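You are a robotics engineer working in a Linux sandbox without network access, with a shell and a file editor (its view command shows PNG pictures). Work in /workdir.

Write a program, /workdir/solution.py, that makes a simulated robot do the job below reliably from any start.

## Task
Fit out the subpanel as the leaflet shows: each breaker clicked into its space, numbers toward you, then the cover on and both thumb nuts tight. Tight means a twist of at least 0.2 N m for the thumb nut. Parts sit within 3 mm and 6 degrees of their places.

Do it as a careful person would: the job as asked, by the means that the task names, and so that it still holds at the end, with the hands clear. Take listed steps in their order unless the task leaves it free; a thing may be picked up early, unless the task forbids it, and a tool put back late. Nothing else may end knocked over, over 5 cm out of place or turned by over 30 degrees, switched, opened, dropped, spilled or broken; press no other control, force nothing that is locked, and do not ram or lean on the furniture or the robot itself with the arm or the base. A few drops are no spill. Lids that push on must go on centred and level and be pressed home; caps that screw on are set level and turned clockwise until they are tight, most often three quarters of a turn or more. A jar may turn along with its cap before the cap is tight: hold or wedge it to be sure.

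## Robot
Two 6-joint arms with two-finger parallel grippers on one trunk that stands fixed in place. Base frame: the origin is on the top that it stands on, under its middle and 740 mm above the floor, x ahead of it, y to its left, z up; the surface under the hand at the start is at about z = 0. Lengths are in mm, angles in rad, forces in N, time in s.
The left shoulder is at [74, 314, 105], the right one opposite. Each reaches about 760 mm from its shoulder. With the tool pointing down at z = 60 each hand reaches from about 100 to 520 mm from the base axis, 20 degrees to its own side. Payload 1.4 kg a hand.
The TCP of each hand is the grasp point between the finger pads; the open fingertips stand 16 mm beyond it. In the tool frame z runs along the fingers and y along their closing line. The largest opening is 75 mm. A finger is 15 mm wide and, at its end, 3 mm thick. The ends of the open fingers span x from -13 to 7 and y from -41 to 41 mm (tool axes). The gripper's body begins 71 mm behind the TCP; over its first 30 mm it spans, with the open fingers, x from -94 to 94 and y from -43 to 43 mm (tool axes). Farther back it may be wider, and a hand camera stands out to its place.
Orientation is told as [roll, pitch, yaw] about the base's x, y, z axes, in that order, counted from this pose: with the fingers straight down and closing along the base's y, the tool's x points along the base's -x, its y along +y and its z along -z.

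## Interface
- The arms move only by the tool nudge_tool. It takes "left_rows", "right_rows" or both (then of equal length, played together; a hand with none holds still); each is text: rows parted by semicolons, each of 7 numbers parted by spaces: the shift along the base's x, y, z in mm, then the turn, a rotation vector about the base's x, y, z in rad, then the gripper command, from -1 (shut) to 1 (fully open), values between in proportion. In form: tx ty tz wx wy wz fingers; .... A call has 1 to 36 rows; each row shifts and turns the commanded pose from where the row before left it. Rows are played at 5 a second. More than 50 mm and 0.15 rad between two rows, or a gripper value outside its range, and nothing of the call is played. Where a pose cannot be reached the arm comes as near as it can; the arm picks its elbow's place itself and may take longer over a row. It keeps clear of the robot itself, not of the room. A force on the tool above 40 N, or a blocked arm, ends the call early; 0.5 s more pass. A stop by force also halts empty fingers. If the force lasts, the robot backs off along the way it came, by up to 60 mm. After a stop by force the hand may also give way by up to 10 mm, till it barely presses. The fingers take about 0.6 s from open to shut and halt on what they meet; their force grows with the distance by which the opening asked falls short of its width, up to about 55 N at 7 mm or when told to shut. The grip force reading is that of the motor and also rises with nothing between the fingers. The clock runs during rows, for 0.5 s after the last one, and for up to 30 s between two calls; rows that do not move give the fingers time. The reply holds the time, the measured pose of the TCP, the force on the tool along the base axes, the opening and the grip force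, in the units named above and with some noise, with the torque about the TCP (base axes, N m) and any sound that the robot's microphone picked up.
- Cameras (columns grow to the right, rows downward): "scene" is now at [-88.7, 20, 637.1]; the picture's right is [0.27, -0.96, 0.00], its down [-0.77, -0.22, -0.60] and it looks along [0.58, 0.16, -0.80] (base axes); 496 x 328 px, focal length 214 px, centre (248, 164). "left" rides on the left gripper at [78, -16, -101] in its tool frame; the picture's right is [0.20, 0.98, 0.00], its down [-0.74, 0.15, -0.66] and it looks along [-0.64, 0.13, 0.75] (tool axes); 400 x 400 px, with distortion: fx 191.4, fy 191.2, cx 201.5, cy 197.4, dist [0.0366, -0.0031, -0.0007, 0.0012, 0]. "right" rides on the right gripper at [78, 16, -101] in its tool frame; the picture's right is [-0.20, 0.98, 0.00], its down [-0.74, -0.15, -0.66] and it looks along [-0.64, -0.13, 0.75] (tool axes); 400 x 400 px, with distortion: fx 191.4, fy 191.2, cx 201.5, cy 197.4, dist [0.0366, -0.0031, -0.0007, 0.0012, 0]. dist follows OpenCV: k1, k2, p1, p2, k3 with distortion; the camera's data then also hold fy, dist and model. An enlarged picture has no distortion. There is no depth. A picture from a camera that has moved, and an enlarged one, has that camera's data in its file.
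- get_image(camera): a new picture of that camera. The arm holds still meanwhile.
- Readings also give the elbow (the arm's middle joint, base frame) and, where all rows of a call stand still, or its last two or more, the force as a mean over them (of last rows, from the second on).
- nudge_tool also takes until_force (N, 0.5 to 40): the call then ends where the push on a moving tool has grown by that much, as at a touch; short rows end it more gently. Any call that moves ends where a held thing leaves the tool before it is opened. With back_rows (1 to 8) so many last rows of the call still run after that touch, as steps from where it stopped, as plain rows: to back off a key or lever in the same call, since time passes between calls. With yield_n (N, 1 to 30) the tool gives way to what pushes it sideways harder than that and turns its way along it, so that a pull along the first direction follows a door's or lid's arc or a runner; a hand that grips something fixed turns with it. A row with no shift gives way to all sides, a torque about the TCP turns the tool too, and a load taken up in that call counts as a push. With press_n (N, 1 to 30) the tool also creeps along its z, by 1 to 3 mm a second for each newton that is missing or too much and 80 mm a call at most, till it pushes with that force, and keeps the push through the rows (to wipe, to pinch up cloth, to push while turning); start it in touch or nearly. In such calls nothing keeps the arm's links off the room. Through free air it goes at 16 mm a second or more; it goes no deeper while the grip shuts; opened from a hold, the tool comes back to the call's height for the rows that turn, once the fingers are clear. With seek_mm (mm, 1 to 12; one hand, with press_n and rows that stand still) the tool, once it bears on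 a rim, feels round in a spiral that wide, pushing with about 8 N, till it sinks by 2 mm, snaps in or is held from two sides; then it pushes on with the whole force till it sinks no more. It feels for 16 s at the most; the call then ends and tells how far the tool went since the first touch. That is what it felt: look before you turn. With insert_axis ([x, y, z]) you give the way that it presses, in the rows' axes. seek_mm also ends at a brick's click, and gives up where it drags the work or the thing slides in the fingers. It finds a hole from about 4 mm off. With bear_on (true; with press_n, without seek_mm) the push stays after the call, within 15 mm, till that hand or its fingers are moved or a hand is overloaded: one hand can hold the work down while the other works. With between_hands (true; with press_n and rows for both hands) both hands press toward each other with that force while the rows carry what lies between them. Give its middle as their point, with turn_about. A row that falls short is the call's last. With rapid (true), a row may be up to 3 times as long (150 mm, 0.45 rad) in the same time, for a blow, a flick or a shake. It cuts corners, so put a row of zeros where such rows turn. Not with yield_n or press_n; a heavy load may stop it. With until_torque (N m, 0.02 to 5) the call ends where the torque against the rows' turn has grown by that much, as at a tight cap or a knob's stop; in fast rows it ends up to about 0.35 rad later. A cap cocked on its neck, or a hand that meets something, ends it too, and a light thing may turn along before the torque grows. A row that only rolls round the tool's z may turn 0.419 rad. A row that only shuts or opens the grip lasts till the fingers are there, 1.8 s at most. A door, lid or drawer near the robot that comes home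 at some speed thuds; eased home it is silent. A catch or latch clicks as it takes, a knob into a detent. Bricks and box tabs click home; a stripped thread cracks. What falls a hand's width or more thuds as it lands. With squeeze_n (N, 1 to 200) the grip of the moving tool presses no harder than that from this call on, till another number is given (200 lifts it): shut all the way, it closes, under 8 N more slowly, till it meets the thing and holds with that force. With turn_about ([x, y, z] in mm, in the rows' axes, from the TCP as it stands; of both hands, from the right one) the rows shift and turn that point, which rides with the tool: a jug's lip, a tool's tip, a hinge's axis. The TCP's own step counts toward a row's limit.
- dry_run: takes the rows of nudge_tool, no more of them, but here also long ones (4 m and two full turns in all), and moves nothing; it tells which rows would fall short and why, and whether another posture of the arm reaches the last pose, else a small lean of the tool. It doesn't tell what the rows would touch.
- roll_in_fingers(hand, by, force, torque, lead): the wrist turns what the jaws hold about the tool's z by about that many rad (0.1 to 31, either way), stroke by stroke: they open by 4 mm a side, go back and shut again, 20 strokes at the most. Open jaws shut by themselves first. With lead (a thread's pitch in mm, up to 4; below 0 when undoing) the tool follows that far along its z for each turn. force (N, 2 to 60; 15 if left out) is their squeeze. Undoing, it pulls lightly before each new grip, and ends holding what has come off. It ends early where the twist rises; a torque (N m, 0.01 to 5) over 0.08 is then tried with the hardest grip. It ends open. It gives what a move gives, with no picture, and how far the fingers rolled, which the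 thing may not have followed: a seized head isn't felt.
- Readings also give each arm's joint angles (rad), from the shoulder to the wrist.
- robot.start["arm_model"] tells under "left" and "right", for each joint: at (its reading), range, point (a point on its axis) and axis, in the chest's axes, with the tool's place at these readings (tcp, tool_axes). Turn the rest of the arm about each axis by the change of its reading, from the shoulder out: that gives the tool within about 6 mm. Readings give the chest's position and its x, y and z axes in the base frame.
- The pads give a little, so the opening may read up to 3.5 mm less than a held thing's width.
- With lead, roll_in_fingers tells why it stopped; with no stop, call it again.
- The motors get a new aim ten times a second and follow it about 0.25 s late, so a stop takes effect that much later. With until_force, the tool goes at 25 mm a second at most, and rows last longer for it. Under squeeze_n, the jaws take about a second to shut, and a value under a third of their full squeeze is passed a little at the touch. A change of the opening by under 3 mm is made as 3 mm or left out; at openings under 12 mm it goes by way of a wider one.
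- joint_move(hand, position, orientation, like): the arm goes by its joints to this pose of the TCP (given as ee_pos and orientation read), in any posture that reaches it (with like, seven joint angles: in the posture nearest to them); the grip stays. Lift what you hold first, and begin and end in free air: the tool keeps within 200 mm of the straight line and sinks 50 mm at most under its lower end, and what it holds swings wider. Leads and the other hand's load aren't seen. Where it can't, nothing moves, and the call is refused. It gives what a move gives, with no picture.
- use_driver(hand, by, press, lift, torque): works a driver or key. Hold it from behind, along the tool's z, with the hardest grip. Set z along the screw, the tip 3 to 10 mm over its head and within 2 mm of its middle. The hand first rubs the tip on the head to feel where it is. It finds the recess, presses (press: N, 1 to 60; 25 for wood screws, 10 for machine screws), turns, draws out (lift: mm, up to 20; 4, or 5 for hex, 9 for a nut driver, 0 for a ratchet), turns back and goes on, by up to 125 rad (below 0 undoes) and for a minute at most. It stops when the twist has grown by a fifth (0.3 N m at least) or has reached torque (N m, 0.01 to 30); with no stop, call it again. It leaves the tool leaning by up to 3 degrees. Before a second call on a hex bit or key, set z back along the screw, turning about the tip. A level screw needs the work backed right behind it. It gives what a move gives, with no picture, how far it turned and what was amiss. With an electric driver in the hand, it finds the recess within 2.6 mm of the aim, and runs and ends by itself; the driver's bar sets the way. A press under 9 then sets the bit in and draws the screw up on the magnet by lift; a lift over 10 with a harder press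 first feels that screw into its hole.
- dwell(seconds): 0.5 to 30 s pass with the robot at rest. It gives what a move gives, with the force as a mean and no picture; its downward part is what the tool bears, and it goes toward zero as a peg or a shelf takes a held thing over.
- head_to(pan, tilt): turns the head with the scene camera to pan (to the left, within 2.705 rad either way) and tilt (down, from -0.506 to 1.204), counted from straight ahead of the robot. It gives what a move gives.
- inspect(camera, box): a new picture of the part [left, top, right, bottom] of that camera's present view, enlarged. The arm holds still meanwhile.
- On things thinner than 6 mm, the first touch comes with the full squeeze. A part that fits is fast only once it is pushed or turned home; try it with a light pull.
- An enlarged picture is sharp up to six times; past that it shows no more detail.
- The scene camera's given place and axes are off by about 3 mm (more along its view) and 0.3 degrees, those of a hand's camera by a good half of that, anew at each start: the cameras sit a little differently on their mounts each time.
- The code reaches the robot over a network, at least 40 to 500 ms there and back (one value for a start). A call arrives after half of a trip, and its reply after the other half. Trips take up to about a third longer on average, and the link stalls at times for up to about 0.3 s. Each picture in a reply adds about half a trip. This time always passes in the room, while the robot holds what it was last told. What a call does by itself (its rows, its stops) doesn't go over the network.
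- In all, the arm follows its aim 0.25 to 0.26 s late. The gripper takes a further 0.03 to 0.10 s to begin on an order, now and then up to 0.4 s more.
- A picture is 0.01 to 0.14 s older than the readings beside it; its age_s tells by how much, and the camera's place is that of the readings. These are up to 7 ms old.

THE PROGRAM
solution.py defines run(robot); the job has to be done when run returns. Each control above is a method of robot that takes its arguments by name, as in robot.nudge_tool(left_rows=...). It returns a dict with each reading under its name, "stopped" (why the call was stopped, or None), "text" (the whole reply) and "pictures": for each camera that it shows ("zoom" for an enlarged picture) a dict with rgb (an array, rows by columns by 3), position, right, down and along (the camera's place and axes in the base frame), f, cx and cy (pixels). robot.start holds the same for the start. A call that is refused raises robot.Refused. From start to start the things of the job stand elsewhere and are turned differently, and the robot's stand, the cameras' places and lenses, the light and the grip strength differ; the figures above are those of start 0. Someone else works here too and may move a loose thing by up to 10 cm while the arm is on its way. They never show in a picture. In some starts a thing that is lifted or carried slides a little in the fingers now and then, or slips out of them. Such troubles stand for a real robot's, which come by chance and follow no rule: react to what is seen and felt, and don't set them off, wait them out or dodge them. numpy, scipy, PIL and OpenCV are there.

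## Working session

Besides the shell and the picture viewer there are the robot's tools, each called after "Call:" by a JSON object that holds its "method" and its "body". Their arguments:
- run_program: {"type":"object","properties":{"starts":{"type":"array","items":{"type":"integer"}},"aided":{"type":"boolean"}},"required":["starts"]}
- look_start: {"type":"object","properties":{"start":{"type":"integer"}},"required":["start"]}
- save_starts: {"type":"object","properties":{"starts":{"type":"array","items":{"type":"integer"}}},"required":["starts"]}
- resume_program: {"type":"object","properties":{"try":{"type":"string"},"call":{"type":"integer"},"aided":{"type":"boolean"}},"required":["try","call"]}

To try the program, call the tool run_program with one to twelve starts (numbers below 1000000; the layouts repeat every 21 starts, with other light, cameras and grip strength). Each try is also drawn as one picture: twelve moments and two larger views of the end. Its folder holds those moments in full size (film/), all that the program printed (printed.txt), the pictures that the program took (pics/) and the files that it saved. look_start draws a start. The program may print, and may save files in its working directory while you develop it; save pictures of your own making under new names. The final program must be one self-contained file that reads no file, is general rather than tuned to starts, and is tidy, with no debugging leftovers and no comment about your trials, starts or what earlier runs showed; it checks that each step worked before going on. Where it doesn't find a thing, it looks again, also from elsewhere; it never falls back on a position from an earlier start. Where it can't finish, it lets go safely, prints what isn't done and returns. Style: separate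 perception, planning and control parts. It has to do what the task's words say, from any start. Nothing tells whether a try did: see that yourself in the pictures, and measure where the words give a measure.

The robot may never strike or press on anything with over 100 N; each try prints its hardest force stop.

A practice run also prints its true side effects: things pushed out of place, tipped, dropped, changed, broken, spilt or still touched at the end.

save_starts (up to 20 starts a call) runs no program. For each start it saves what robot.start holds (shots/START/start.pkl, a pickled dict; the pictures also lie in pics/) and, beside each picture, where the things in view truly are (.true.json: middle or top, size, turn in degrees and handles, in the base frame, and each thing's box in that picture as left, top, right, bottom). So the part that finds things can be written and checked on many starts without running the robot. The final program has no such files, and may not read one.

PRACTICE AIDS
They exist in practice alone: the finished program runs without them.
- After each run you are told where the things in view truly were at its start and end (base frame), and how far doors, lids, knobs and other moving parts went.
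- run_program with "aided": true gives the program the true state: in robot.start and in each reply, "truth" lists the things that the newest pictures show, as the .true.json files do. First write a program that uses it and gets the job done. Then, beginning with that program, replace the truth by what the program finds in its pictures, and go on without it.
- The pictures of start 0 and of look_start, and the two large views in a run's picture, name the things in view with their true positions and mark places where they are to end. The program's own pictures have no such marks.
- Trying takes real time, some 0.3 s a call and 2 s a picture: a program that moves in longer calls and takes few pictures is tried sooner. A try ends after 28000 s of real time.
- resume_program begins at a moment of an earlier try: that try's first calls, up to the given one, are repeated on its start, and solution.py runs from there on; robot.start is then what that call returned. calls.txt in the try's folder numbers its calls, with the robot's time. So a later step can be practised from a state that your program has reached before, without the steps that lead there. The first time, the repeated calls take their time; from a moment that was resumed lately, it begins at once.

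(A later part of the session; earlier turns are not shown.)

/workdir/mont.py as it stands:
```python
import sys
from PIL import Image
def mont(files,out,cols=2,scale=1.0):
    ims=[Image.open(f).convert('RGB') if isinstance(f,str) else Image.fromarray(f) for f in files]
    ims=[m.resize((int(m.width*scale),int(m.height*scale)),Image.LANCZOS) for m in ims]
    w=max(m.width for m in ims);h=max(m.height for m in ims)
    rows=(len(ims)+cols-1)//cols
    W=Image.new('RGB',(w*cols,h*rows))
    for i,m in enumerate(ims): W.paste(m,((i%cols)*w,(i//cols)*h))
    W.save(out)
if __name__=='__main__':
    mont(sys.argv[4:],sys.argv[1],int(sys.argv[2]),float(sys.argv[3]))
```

```bash
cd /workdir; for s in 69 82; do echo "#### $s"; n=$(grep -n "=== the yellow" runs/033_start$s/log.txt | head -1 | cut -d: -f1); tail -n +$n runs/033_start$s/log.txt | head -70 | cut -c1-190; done
```

```text
#### 69
=== the yellow breaker in space 7  t=456
move yellow B1.1s0.5 [416. 450.   0.] 
look yellow 0.8 0.53 214 True [-7.5  3.3  0.5  0.1 -0.1 -2.8]
   turned 0.76
move yellow B1.1s0.7 [416. 450.   0.] 
grasp yellow [0.9 0.2 6.1] [-10.   -4.2  -0.1]
lifted 23.9 [-8.6 -3.4 -2.2] lag [ 4.1 18.9 -1.8 -5.4  5.6  0.2]
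in hand 0.9 0.84 112 [-0.3  8.3  3.6  1.6 -0.3  2.1]
in hand 0.9 0.83 133 [ 0.  -0.2 -0.8 -1.2 -0.1 -0.1]
move yellow A0.2 None 
look yellow 0.87 0.79 401 True [-1.6 -1.9 -2.1  0.1  0.3 -1.9]
   turned 0.71
move yellow A0.2 None 
grasp yellow [ 1.   1.2 -1.4] [4.9 1.1 1.3]
lifted 43.5 [-1.   0.  -3.5] lag [ -3.8 -35.2  -1.8   1.2  -4.   -1.6]
in hand 0.81 0.71 329 [-0.2  0.1  1.7  0.3 -0.1  0. ]
  off [ 2.1 -0.  -0.3] [-0.1  0.3  0.2]
panel 0.76 0.67 433 [-0.3  0.2 -0.6  0.1  0.  -0. ]
in hand 0.82 0.82 109 [-0.3  0.1 -0.3  0.2  0.2 -0.3]
   REPLY {'stopped': 'stopped in row 18 (left hand): the held thing left the tool', 'heard': 'thud, thud'}
Trouble with the yellow breaker in space 7: it slipped out of the fingers.
=== the yellow breaker in space 7  t=536
panel 0.76 0.75 702 [ 1.9 -0.1 -1.4 -0.2 -0.2  0.1]
panel 0.71 0.68 554 [ 2.7  0.9 -1.   0.2 -0.2 -0.2]
panel 0.66 0.62 550 [-0.5 -0.6 -1.3  0.1 -0.1  0.3]
TRUE 330 yellow last [325.   61.2 312.4] []
fallen yellow [ 311.1 -163.2    9.7] [100.   1.   2.] 27 0.91 0.91 31 [96, 96, 75, 69, 90, -2, 96, 96, 95]
TRUE 336 yellow last [ 282.  -142.8    9. ] []
fallen yellow [ 312.7 -165.    11.2] [100.  -1.   1.] 184 0.68 0.58 116 [78, 77, 78, 79, 62, 77, 79, 77, 79, 78]
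look yellow 0.87 0.84 269 True [ 0.3 -0.3 -0.8 -1.7 -0.1 -0.2]
   turned 0.85
move yellow C1.6 [199.5 -82.   12. ] 
look yellow 0.9 0.76 249 True [-0.3 -2.4 -2.9  0.6 -0.   0.3]
   turned 0.86
move yellow C1.6 [192.  -89.5  12. ] 
grasp yellow [ 0.5 -1.7  1.9] [ 4.3 -6.9  1.3]
   REPLY {'stopped': 'stopped in row 8 (left hand): the held thing left the tool'}
Trouble with the yellow breaker in space 7: it slipped out of the fingers.
=== the yellow breaker in space 7  t=594
TRUE 356 yellow last [ 285.  -142.2   58.1] []
fallen yellow [ 315.5 -164.    14.2] [100.   0.   2.] 184 0.79 0.64 116 [90, 90, 87, 90, 90, 90, 86]
look yellow 0.79 0.6 253 True [-1.2 -0.1  2.3  1.1  0.1 -0.2]
   turned 0.84
move yellow C-1.6 [199.5 -82.   12. ] 
look yellow 0.86 0.6 266 True [ 0.3  2.8 -4.2  0.7  0.   0.2]
   turned 0.9
move yellow C-1.6 [192.  -89.5  12. ] 
grasp yellow [ 0.7 -0.9  3.5] [-2.7  3.5  0.3]
lifted 45.2 [-4.2  6.2 -1.9] lag [ 6.6 17.1 -5.4  6.9  5.3  9.5]
in hand 0.77 0.49 260 [-0.1 -1.5 -0.2  0.3  1.5  0.6]
in hand 0.79 0.57 252 [-0.1 -0.1  0.2 -0.1 -0.3  0.1]
move yellow A-0.8 [192. -54.   0.] 
look yellow 0.67 0.53 391 True [-0.5 -1.2 -1.6  0.3 -0.1  0.4]
   turned 0.85
move yellow A-0.8 [220. -26.   0.] 
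grasp yellow [-0.1  0.3  0.5] [0.2 0.1 2.6]
lifted 43.5 [-0.1  0.3 -3.4] lag [  6.3 -15.9 -23.7  16.1  10.1   9.8]
in hand 0.84 0.82 262 [ 1.4  0.  -1.4  0.4 -0.6 -0.2]
in hand 0.91 0.9 267 [-0.   0.  -0.1  0.  -0.  -0.1]
move yellow A0.2 None 
look yellow 0.87 0.84 406 True [-1.3 -1.6 -0.9  0.3  0.4  0.3]
   turned 0.68
move yellow A0.2 None 
grasp yellow [ 0.1 -0.3 -1.2] [ 0.6 -3.2  0.7]
lifted 43.5 [-0.3 -0.4 -3.5] lag [ -5.5 -28.8  -8.7   0.   -5.9  11. ]
in hand 0.82 0.74 341 [ 0.6  0.5  1.6 -0.   0.1 -0. ]
  off [-0.9 -0.1 -0.4] [-0.5  0.   0.1]
panel 0.73 0.66 445 [-1.7 -0.8 -0.3  0.1  0.1  0.2]
in hand 0.81 0.81 111 [-0.2  0.1 -0.2  0.2  0.2 -0.1]
   REPLY {'stopped': 'stopped in row 30 (left hand): the held thing left the tool', 'heard': 'thud'}
#### 82
=== the yellow breaker in space 7  t=390
move blue A1.0 [388. 506.   0.] 
look blue 0.81 0.8 281 True [ 0.7 -1.2  1.2 -0.3 -0.2 -0. ]
   turned 0.62
move blue A1.0 [388. 506.   0.] 
grasp blue [-0.4 -0.9 -2.8] [0.9 1.  1.8]
lifted 43.4 [-7.8 -0.5 -2.8] lag [  0.2   9.7 -45.9  31.   10.1   4.9]
in hand 0.96 0.95 137 [ 0.7 -1.8  2.6 -0.3 -0.2  1. ]
in hand 0.93 0.97 175 [ 0.4  0.2  0.   0.2 -0.6 -0.7]
move yellow A1.1s0.2 [500. 534.   0.] 
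look yellow 0.8 0.79 300 True [-1.   0.   3.9 -0.1 -0.1 -0.7]
   turned 0.67
move yellow A1.1s0.2 [500. 534.   0.] 
grasp yellow [ 0.4  0.4 -1.6] [1.2 0.8 2. ]
   REPLY {'stopped': 'stopped in row 11 (left hand): the held thing left the tool'}
Trouble with the yellow breaker in space 7: it slipped out of the fingers.
=== the yellow breaker in space 7  t=445
TRUE 303 yellow last [721.2 525.8  42.3] []
fallen yellow [741.2 547.1  18. ] [-100.    1.   -1.] 128 0.81 0.70 72 [87, 90, 90, 91, 86, 92, 39, 92, 91, 92]
look yellow 0.92 0.91 213 True [ 3.5 -3.9  4.   0.4 -0.7 -1. ]
   turned 0.92
Trouble with the yellow breaker in space 7: the yellow is out of reach.
=== the yellow breaker in space 7  t=468
TRUE 313 yellow last [719.5 523.9  14.7] []
fallen yellow [738.8 546.3  19.8] [-100.    1.   -5.] 130 0.89 0.78 73 [99, 99, 99, 97, 98, 96, 100, 99, 97, 99]
look yellow 0.95 0.9 217 True [ 7.  -2.4  6.7  0.7 -3.1 -0.8]
   turned 0.95
Trouble with the yellow breaker in space 7: the yellow is out of reach.
=== the yellow breaker in space 7  t=489
TRUE 323 yellow last [718.  525.8  14.3] []
fallen yellow [737.7 544.9  20.8] [-100.    3.   -4.] 132 0.83 0.64 75 [90, 91, 89, 90, 91, 92, 88, 92, 91, 91]
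look yellow 0.94 0.91 217 True [ 7.4 -4.2  8.4  2.4 -2.2 -2. ]
   turned 0.94
Trouble with the yellow breaker in space 7: the yellow is out of reach.
=== the yellow breaker in space 7  t=511
TRUE 333 yellow last [720.  523.7  14.3] []
fallen yellow [738.  544.1  20.8] [-100.    3.   -6.] 130 0.82 0.66 73 [91, 91, 92, 91, 90, 61, 91, 91, 89, 91]
look yellow 0.94 0.92 217 True [ 7.  -1.9  9.9  0.3 -3.7 -1.8]
   turned 0.94
Trouble with the yellow breaker in space 7: the yellow is out of reach.
=== the yellow breaker in space 7  t=532
TRUE 343 yellow last [719.1 526.1  15.4] []
fallen yellow [737.6 544.5  21.5] [-100.    1.   -6.] 131 0.84 0.66 70 [93, 92, 91, 90, 92, 93, 89, 92, 92, 89, 91]
look yellow 0.95 0.91 217 True [ 6.3 -2.7 10.7 -0.5 -3.6 -0.7]
   turned 0.95
Trouble with the yellow breaker in space 7: the yellow is out of reach.
=== the yellow breaker in space 7  t=554
TRUE 353 yellow last [719.8 526.7  16.6] []
fallen yellow [738.6 544.6  20.5] [-100.    3.   -5.] 142 0.80 0.73 72 [79, 89, 91, 77, 90, 90, 83, 90]
look yellow 0.93 0.89 217 True [ 6.2 -3.5  8.7  1.1 -2.7 -1.6]
   turned 0.93
Trouble with the yellow breaker in space 7: the yellow is out of reach.
=== the yellow breaker in space 7  t=575
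TRUE 363 yellow last [720.2 524.5  15.4] []
fallen yellow [738.2 544.6  21. ] [-100.    3.   -5.] 129 0.87 0.68 74 [96, 95, 94, 96, 94, 92, 96, 96, 96, 95, 96]
look yellow 0.93 0.9 214 True [ 8.  -1.8  9.3  1.1 -2.9 -1.6]
   turned 0.94
Trouble with the yellow breaker in space 7: the yellow is out of reach.
=== the yellow breaker in space 7  t=597
TRUE 373 yellow last [719.1 526.   14.3] []
fallen yellow [738.8 545.4  19.8] [100.  -1.  -5.] 132 0.85 0.68 77 [89, 91, 90, 59, 95, 90, 95, 95, 91, 95]
look yellow 0.93 0.89 216 True [-7.2  2.5  5.6  0.4  2.4 -0.8]
   turned 0.94
Trouble with the yellow breaker in space 7: the yellow is out of reach.
=== clearing the hand  t=620
Not done: the yellow breaker in space 7, the blue breaker in space 8, the cover, the first thumb nut, the second thumb nut.
```

```bash
cd /workdir && cat dev.py | head -80; ls runs/033_start69/*.pkl; n=$(grep -n "row 30 (left" runs/033_start69/log.txt | head -1 | cut -d: -f1); tail -n +$n runs/033_start69/log.txt | head -12 | cut -c1-190; grep -n "" runs/033_start69/calls.txt | sed -n 316,326p | cut -c1-250
```

```text
import json, glob, pickle, os, sys
from PIL import Image
def load_src(*names):
    for n in names: exec(compile(open(f'/workdir/src/{n}.py').read(),f'src/{n}.py','exec'),globals())
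load_src('kin','cam')

from mont import mont
def lv(path):
    d=json.load(open(path.replace('.png','.json'))); d['rgb']=np.array(Image.open(path).convert('RGB')); return View(d)
def truth(s):
    out={}
    for t in json.load(open(f'/workdir/shots/{s%21}/pics/000_scene.true.json'))['things']:
        out.setdefault(t['name'],[]).append(flat_pose(t['centre'][0],t['centre'][1],np.radians(t['yaw'])))
    return out
def ortho(v,T,z,xr,yr,k=3,grid=20):
    xs=np.arange(xr[0],xr[1],1/k); ys=np.arange(yr[1],yr[0],-1/k)
    X,Y=np.meshgrid(xs,ys); P=apply(T,np.stack([X,Y,np.full_like(X,z)],-1))
    uv=v.project(P).astype(np.float32)
    im=cv2.remap(v.rgb,uv[...,0],uv[...,1],cv2.INTER_CUBIC)
    if grid:
        for x in range(int(np.ceil(xr[0]/grid))*grid,xr[1],grid):
            c=int((x-xr[0])*k); cv2.line(im,(c,0),(c,8),(0,255,0)); cv2.putText(im,str(x),(c-8,18),0,0.33,(0,255,0))
        for y in range(int(np.ceil(yr[0]/grid))*grid,yr[1],grid):
            c=int((yr[1]-y)*k); cv2.line(im,(0,c),(8,c),(0,255,0)); cv2.putText(im,str(y),(10,c+3),0,0.33,(0,255,0))
    return im
load_src('fit','models','dbg','find','fallen','eyes','arm','plan','job','harness')
def draw(v,o,T,k=2,im=None):
    im=cv2.resize(v.rgb,None,fx=k,fy=k,interpolation=cv2.INTER_CUBIC) if im is None else im
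    if len(o)==0: return im
    uv=o.project(T)[0]; n,f,w=o.match(T,2.5); miss=np.abs(((f-uv)*n).sum(1))
    for p,a,m in zip(uv,w,miss):
        cv2.circle(im,tuple(np.round(((p+.5)*k-.5)*4).astype(int)),4,(0,255,0) if a>.3 and m<1 else (255,255,0) if a>.3 else (255,0,255),-1,cv2.LINE_AA,2)
    return im
CAM_IN_TOOL={'left':pose(rot(np.radians([-34.4,-27.96,74.7])),(78.0,-16.3,-100.5)),'right':pose(rot(np.radians([-29.53,-36.22,96.83])),(77.6,15.9,-101.4))}
class Fake:
    class Refused(Exception): pass
    def __init__(s,start): s.start=start
def offline(path):
    st=pickle.loads(zlib.decompress(open(path,'rb').read()))
    job=restore(Fake(st['start']),st)
    for a in job.arms: a.q=st['arms'][a.side]['q']
    tb=job.planner.table; job.planner=job.hand.planner=Planner(*job.arms,job.eyes.things); job.planner.table=tb
    job.arm.gap=job.hand.grip.width if job.hand.thing else job.arm.opening
    return job
def at_picture(job,path):
    v=lv(path); a=job.arm
    a.q=a.kin.inverse(v.T@inv(a.camera))[0]; v.T=a.pose()@a.camera
    if job.hand.thing: job.hand.thing.T=a.pose()@job.hand.held
    return job.eyes.prepared(v)
runs/033_start69/seek_330_yellow.pkl
runs/033_start69/seek_336_yellow.pkl
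runs/033_start69/seek_356_yellow.pkl
runs/033_start69/seek_38_green.pkl
runs/033_start69/seek_426_yellow.pkl
runs/033_start69/seek_42_green.pkl
runs/033_start69/seek_446_yellow.pkl
runs/033_start69/seek_452_yellow.pkl
runs/033_start69/seek_462_yellow.pkl
runs/033_start69/seek_468_yellow.pkl
runs/033_start69/seek_488_yellow.pkl
runs/033_start69/seek_494_yellow.pkl
runs/033_start69/seek_502_yellow.pkl
runs/033_start69/seek_508_yellow.pkl
runs/033_start69/seek_516_yellow.pkl
runs/033_start69/seek_522_yellow.pkl
runs/033_start69/seek_532_yellow.pkl
runs/033_start69/seek_538_yellow.pkl
runs/033_start69/seek_558_yellow.pkl
runs/033_start69/seek_564_yellow.pkl
runs/033_start69/seek_572_yellow.pkl
runs/033_start69/seek_580_yellow.pkl
runs/033_start69/seek_586_yellow.pkl
runs/033_start69/seek_594_yellow.pkl
runs/033_start69/seek_600_yellow.pkl
runs/033_start69/seek_608_yellow.pkl
runs/033_start69/seek_628_yellow.pkl
runs/033_start69/seek_638_yellow.pkl
runs/033_start69/seek_644_yellow.pkl
runs/033_start69/seek_652_yellow.pkl
runs/033_start69/seek_660_yellow.pkl
runs/033_start69/seek_666_yellow.pkl
runs/033_start69/seek_688_yellow.pkl
runs/033_start69/seek_698_yellow.pkl
runs/033_start69/seek_706_yellow.pkl
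runs/033_start69/seek_714_yellow.pkl
runs/033_start69/seek_735_yellow.pkl
runs/033_start69/seek_741_yellow.pkl
runs/033_start69/seek_751_yellow.pkl
runs/033_start69/seek_757_yellow.pkl
runs/033_start69/seek_777_yellow.pkl
runs/033_start69/seek_783_yellow.pkl
runs/033_start69/seek_793_yellow.pkl
runs/033_start69/seek_799_yellow.pkl
runs/033_start69/seek_819_yellow.pkl
runs/033_start69/seek_825_yellow.pkl
runs/033_start69/seek_833_yellow.pkl
runs/033_start69/seek_839_yellow.pkl
runs/033_start69/seek_847_yellow.pkl
runs/033_start69/seek_853_yellow.pkl
runs/033_start69/state_seek_330.pkl
runs/033_start69/state_seek_336.pkl
runs/033_start69/state_seek_356.pkl
runs/033_start69/state_seek_38.pkl
runs/033_start69/state_seek_42.pkl
runs/033_start69/state_seek_426.pkl
runs/033_start69/state_seek_446.pkl
runs/033_start69/state_seek_452.pkl
runs/033_start69/state_seek_462.pkl
runs/033_start69/state_seek_468.pkl
runs/033_start69/state_seek_488.pkl
runs/033_start69/state_seek_494.pkl
runs/033_start69/state_seek_502.pkl
runs/033_start69/state_seek_508.pkl
runs/033_start69/state_seek_516.pkl
runs/033_start69/state_seek_522.pkl
runs/033_start69/state_seek_532.pkl
runs/033_start69/state_seek_538.pkl
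runs/033_start69/state_seek_558.pkl
runs/033_start69/state_seek_564.pkl
runs/033_start69/state_seek_572.pkl
runs/033_start69/state_seek_580.pkl
runs/033_start69/state_seek_586.pkl
runs/033_start69/state_seek_594.pkl
runs/033_start69/state_seek_600.pkl
runs/033_start69/state_seek_608.pkl
runs/033_start69/state_seek_628.pkl
runs/033_start69/state_seek_638.pkl
runs/033_start69/state_seek_644.pkl
runs/033_start69/state_seek_652.pkl
runs/033_start69/state_seek_660.pkl
runs/033_start69/state_seek_666.pkl
runs/033_start69/state_seek_688.pkl
runs/033_start69/state_seek_698.pkl
runs/033_start69/state_seek_706.pkl
runs/033_start69/state_seek_714.pkl
runs/033_start69/state_seek_735.pkl
runs/033_start69/state_seek_741.pkl
runs/033_start69/state_seek_751.pkl
runs/033_start69/state_seek_757.pkl
runs/033_start69/state_seek_777.pkl
runs/033_start69/state_seek_783.pkl
runs/033_start69/state_seek_793.pkl
runs/033_start69/state_seek_799.pkl
runs/033_start69/state_seek_819.pkl
runs/033_start69/state_seek_825.pkl
runs/033_start69/state_seek_833.pkl
runs/033_start69/state_seek_839.pkl
runs/033_start69/state_seek_847.pkl
runs/033_start69/state_seek_853.pkl
runs/033_start69/state_step1_18.pkl
runs/033_start69/state_step2_128.pkl
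runs/033_start69/state_step3_164.pkl
runs/033_start69/state_step4_193.pkl
runs/033_start69/state_step5_241.pkl
runs/033_start69/state_step6_281.pkl
   REPLY {'stopped': 'stopped in row 30 (left hand): the held thing left the tool', 'heard': 'thud'}
   REPLY {'heard': 'thud, thud'}
Trouble with the yellow breaker in space 7: it slipped out of the fingers.
=== the yellow breaker in space 7  t=742
TRUE 426 yellow last [205.5  67.5 449.3] []
fallen yellow [447.2  38.5  18.1] [ 93.  10. -35.] 0 0.00 0.00 7 [0, 0, 0, 0, 0, 0, 0, 0, 0]
panel 0.71 0.67 845 [-0.2  0.  -0.7 -0.  -0.1  0.2]
panel 0.76 0.76 760 [ 2.3  0.9  0.  -0.  -0.2 -0.6]
panel 0.73 0.68 872 [-0.9  0.   0.1  0.2 -0.1  0.5]
TRUE 446 yellow last [436.1 162.8   0. ] []
fallen yellow [462.6 281.7  25.6] [ 46.  11. -88.] 70 0.61 0.73 18 [0, 16, 13, 42, 63, 48, 47, 41, 0, 31, 8, 32]
panel 0.81 0.74 701 [ 0.2 -1.1 -0.3  0.  -0.4 -0.1]
316:316 518.0 s nudge_tool
317:317 520.2 s nudge_tool
318:318 520.4 s inspect
319:319 525.2 s nudge_tool
320:320 525.4 s get_image
321:321 532.8 s nudge_tool
322:322 533.7 s joint_move
323:323 535.8 s nudge_tool
324:324 537.1 s nudge_tool
325:325 542.8 s nudge_tool
326:326 542.9 s get_image
```

```bash
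cd /workdir && for d in runs/032_* runs/033_*; do echo "$d lifts $(grep -c '^lifted' $d/log.txt 2>/dev/null)"; grep -h -B2 -A1 "left the tool" $d/log.txt 2>/dev/null | grep -v "^--" | cut -c1-110 | paste - - - - | awk -F'\t' '{print "     " substr($1,1,28) " | " substr($2,1,28) " | " substr($3,30,90) " | " substr($4,1,60)}'; done
```

```text
runs/032_start42 lifts 17
     in hand 0.81 0.73 330 [-0.   |   off [ 0.7  0.1 -1.2] [-0.2 |  in row 8 (left hand): the held thing left the tool', 'heard': 'thud'} | Trouble with the yellow breaker in space 7: it slipped out o
       stroke 6 3.4 False 23.8 [  |   stroke 7 6.9 False 23.8 [  |  in row 8 (left hand): the held thing left the tool'} |   stroke 8 7.2 False 0.0 [-3.6  2.5 24.6]
runs/032_start45 lifts 15
       height -0.2 |   stroke 9 3.4 False 23.8 [- |  in row 18 (left hand): the held thing left the tool'} |   stroke 10 5.4 False 0.0 [-13.9  12.9  16.4]
runs/032_start51 lifts 16
     lifted 43.5 [-0.1  0.4 -4.3] | in hand 0.82 0.72 368 [-1.3  |  in row 4 (left hand): the held thing left the tool'} | Trouble with the blue breaker in space 4: it slipped out of 
       height -0.3 |   stroke 9 3.4 False 23.8 [- |  in row 10 (left hand): the held thing left the tool'} |   stroke 10 4.6 False 0.0 [-18.1   1.   17.7]
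       height -0.7 |   stroke 9 3.5 False 23.7 [  |  in row 10 (left hand): the held thing left the tool'} |   stroke 10 4.5 False 0.0 [-13.    7.3  17.5]
        REPLY {'stopped': 'stoppe |   stroke 11 5.5 False 0.0 [- |  | 
runs/032_start52 lifts 20
runs/032_start53 lifts 14
runs/032_start54 lifts 10
runs/032_start56 lifts 13
runs/032_start59 lifts 12
runs/032_start60 lifts 3
runs/032_start61 lifts 15
runs/032_start62 lifts 14
     move cover A0.2 None  | grasp cover [1.  0.3 0.7] [0 |  in row 9 (left hand): the held thing left the tool'} | Trouble with the cover: it slipped out of the fingers.
     move nut A0.2 None  | grasp nut [ 0.2 -0.3  1.9] [ |  in row 9 (left hand): the held thing left the tool'} | Trouble with the second thumb nut: it slipped out of the fin
runs/033_start66 lifts 15
       height 0.2 |   stroke 9 3.4 False 24.1 [  |  in row 17 (left hand): the held thing left the tool'} |   stroke 10 5.2 False 0.0 [-3.5 18.4 19.1]
runs/033_start69 lifts 13
     lifted 43.7 [ 0.8  0.2 -5.8] | in hand 0.9 0.91 397 [-1.    |  in row 4 (left hand): the held thing left the tool'} | Trouble with the green breaker in space 1: it slipped out of
     panel 0.76 0.67 433 [-0.3  0 | in hand 0.82 0.82 109 [-0.3  |  in row 18 (left hand): the held thing left the tool', 'heard': 'thud, thud'} | Trouble with the yellow breaker in space 7: it slipped out o
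     move yellow C1.6 [192.  -89. | grasp yellow [ 0.5 -1.7  1.9 |  in row 8 (left hand): the held thing left the tool'} | Trouble with the yellow breaker in space 7: it slipped out o
     panel 0.73 0.66 445 [-1.7 -0 | in hand 0.81 0.81 111 [-0.2  |  in row 30 (left hand): the held thing left the tool', 'heard': 'thud'} |    REPLY {'heard': 'thud, thud'}
runs/033_start72 lifts 16
     move cover A0.6 [360. 534.   | grasp cover [ 0.8  0.1 -1.5] |  in row 8 (left hand): the held thing left the tool'} | Trouble with the cover: it slipped out of the fingers.
       height -0.2 |   stroke 9 3.5 False 24.8 [- |  in row 21 (left hand): the held thing left the tool'} |   stroke 10 5.6 False 0.0 [-14.5  15.1  20. ]
runs/033_start73 lifts 17
     panel 0.82 0.67 394 [-1.  -0 | in hand 0.83 0.81 108 [-0.2  |  in row 14 (left hand): the held thing left the tool'} | Trouble with the white breaker in space 5: it slipped out of
     panel 0.82 0.65 399 [-0.3  0 | in hand 0.81 0.8 110 [-0.1   |  in row 16 (left hand): the held thing left the tool'} | Trouble with the white breaker in space 5: it slipped out of
     move white A0.2 None  | grasp white [-0.1  0.1 -1.3] |  in row 6 (left hand): the held thing left the tool'} | Trouble with the white breaker in space 5: it slipped out of
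runs/033_start74 lifts 15
     move white A0.2 None  | grasp white [ 0.4  0.3 -1. ] |  in row 8 (left hand): the held thing left the tool'} | Trouble with the white breaker in space 5: it slipped out of
runs/033_start75 lifts 15
runs/033_start77 lifts 12
     move yellow A0.2 None  | grasp yellow [-0.2 -0.4 -0.3 |  in row 9 (right hand): the held thing left the tool'} | Trouble with the yellow breaker in space 7: it slipped out o
runs/033_start80 lifts 12
runs/033_start81 lifts 16
runs/033_start82 lifts 7
     move white A0.2 None  | grasp white [ 1.3  0.4 -0.1] |  in row 8 (left hand): the held thing left the tool'} | Trouble with the white breaker in space 5: it slipped out of
     move yellow A1.1s0.2 [500. 5 | grasp yellow [ 0.4  0.4 -1.6 |  in row 11 (left hand): the held thing left the tool'} | Trouble with the yellow breaker in space 7: it slipped out o
runs/033_start83 lifts 16
```

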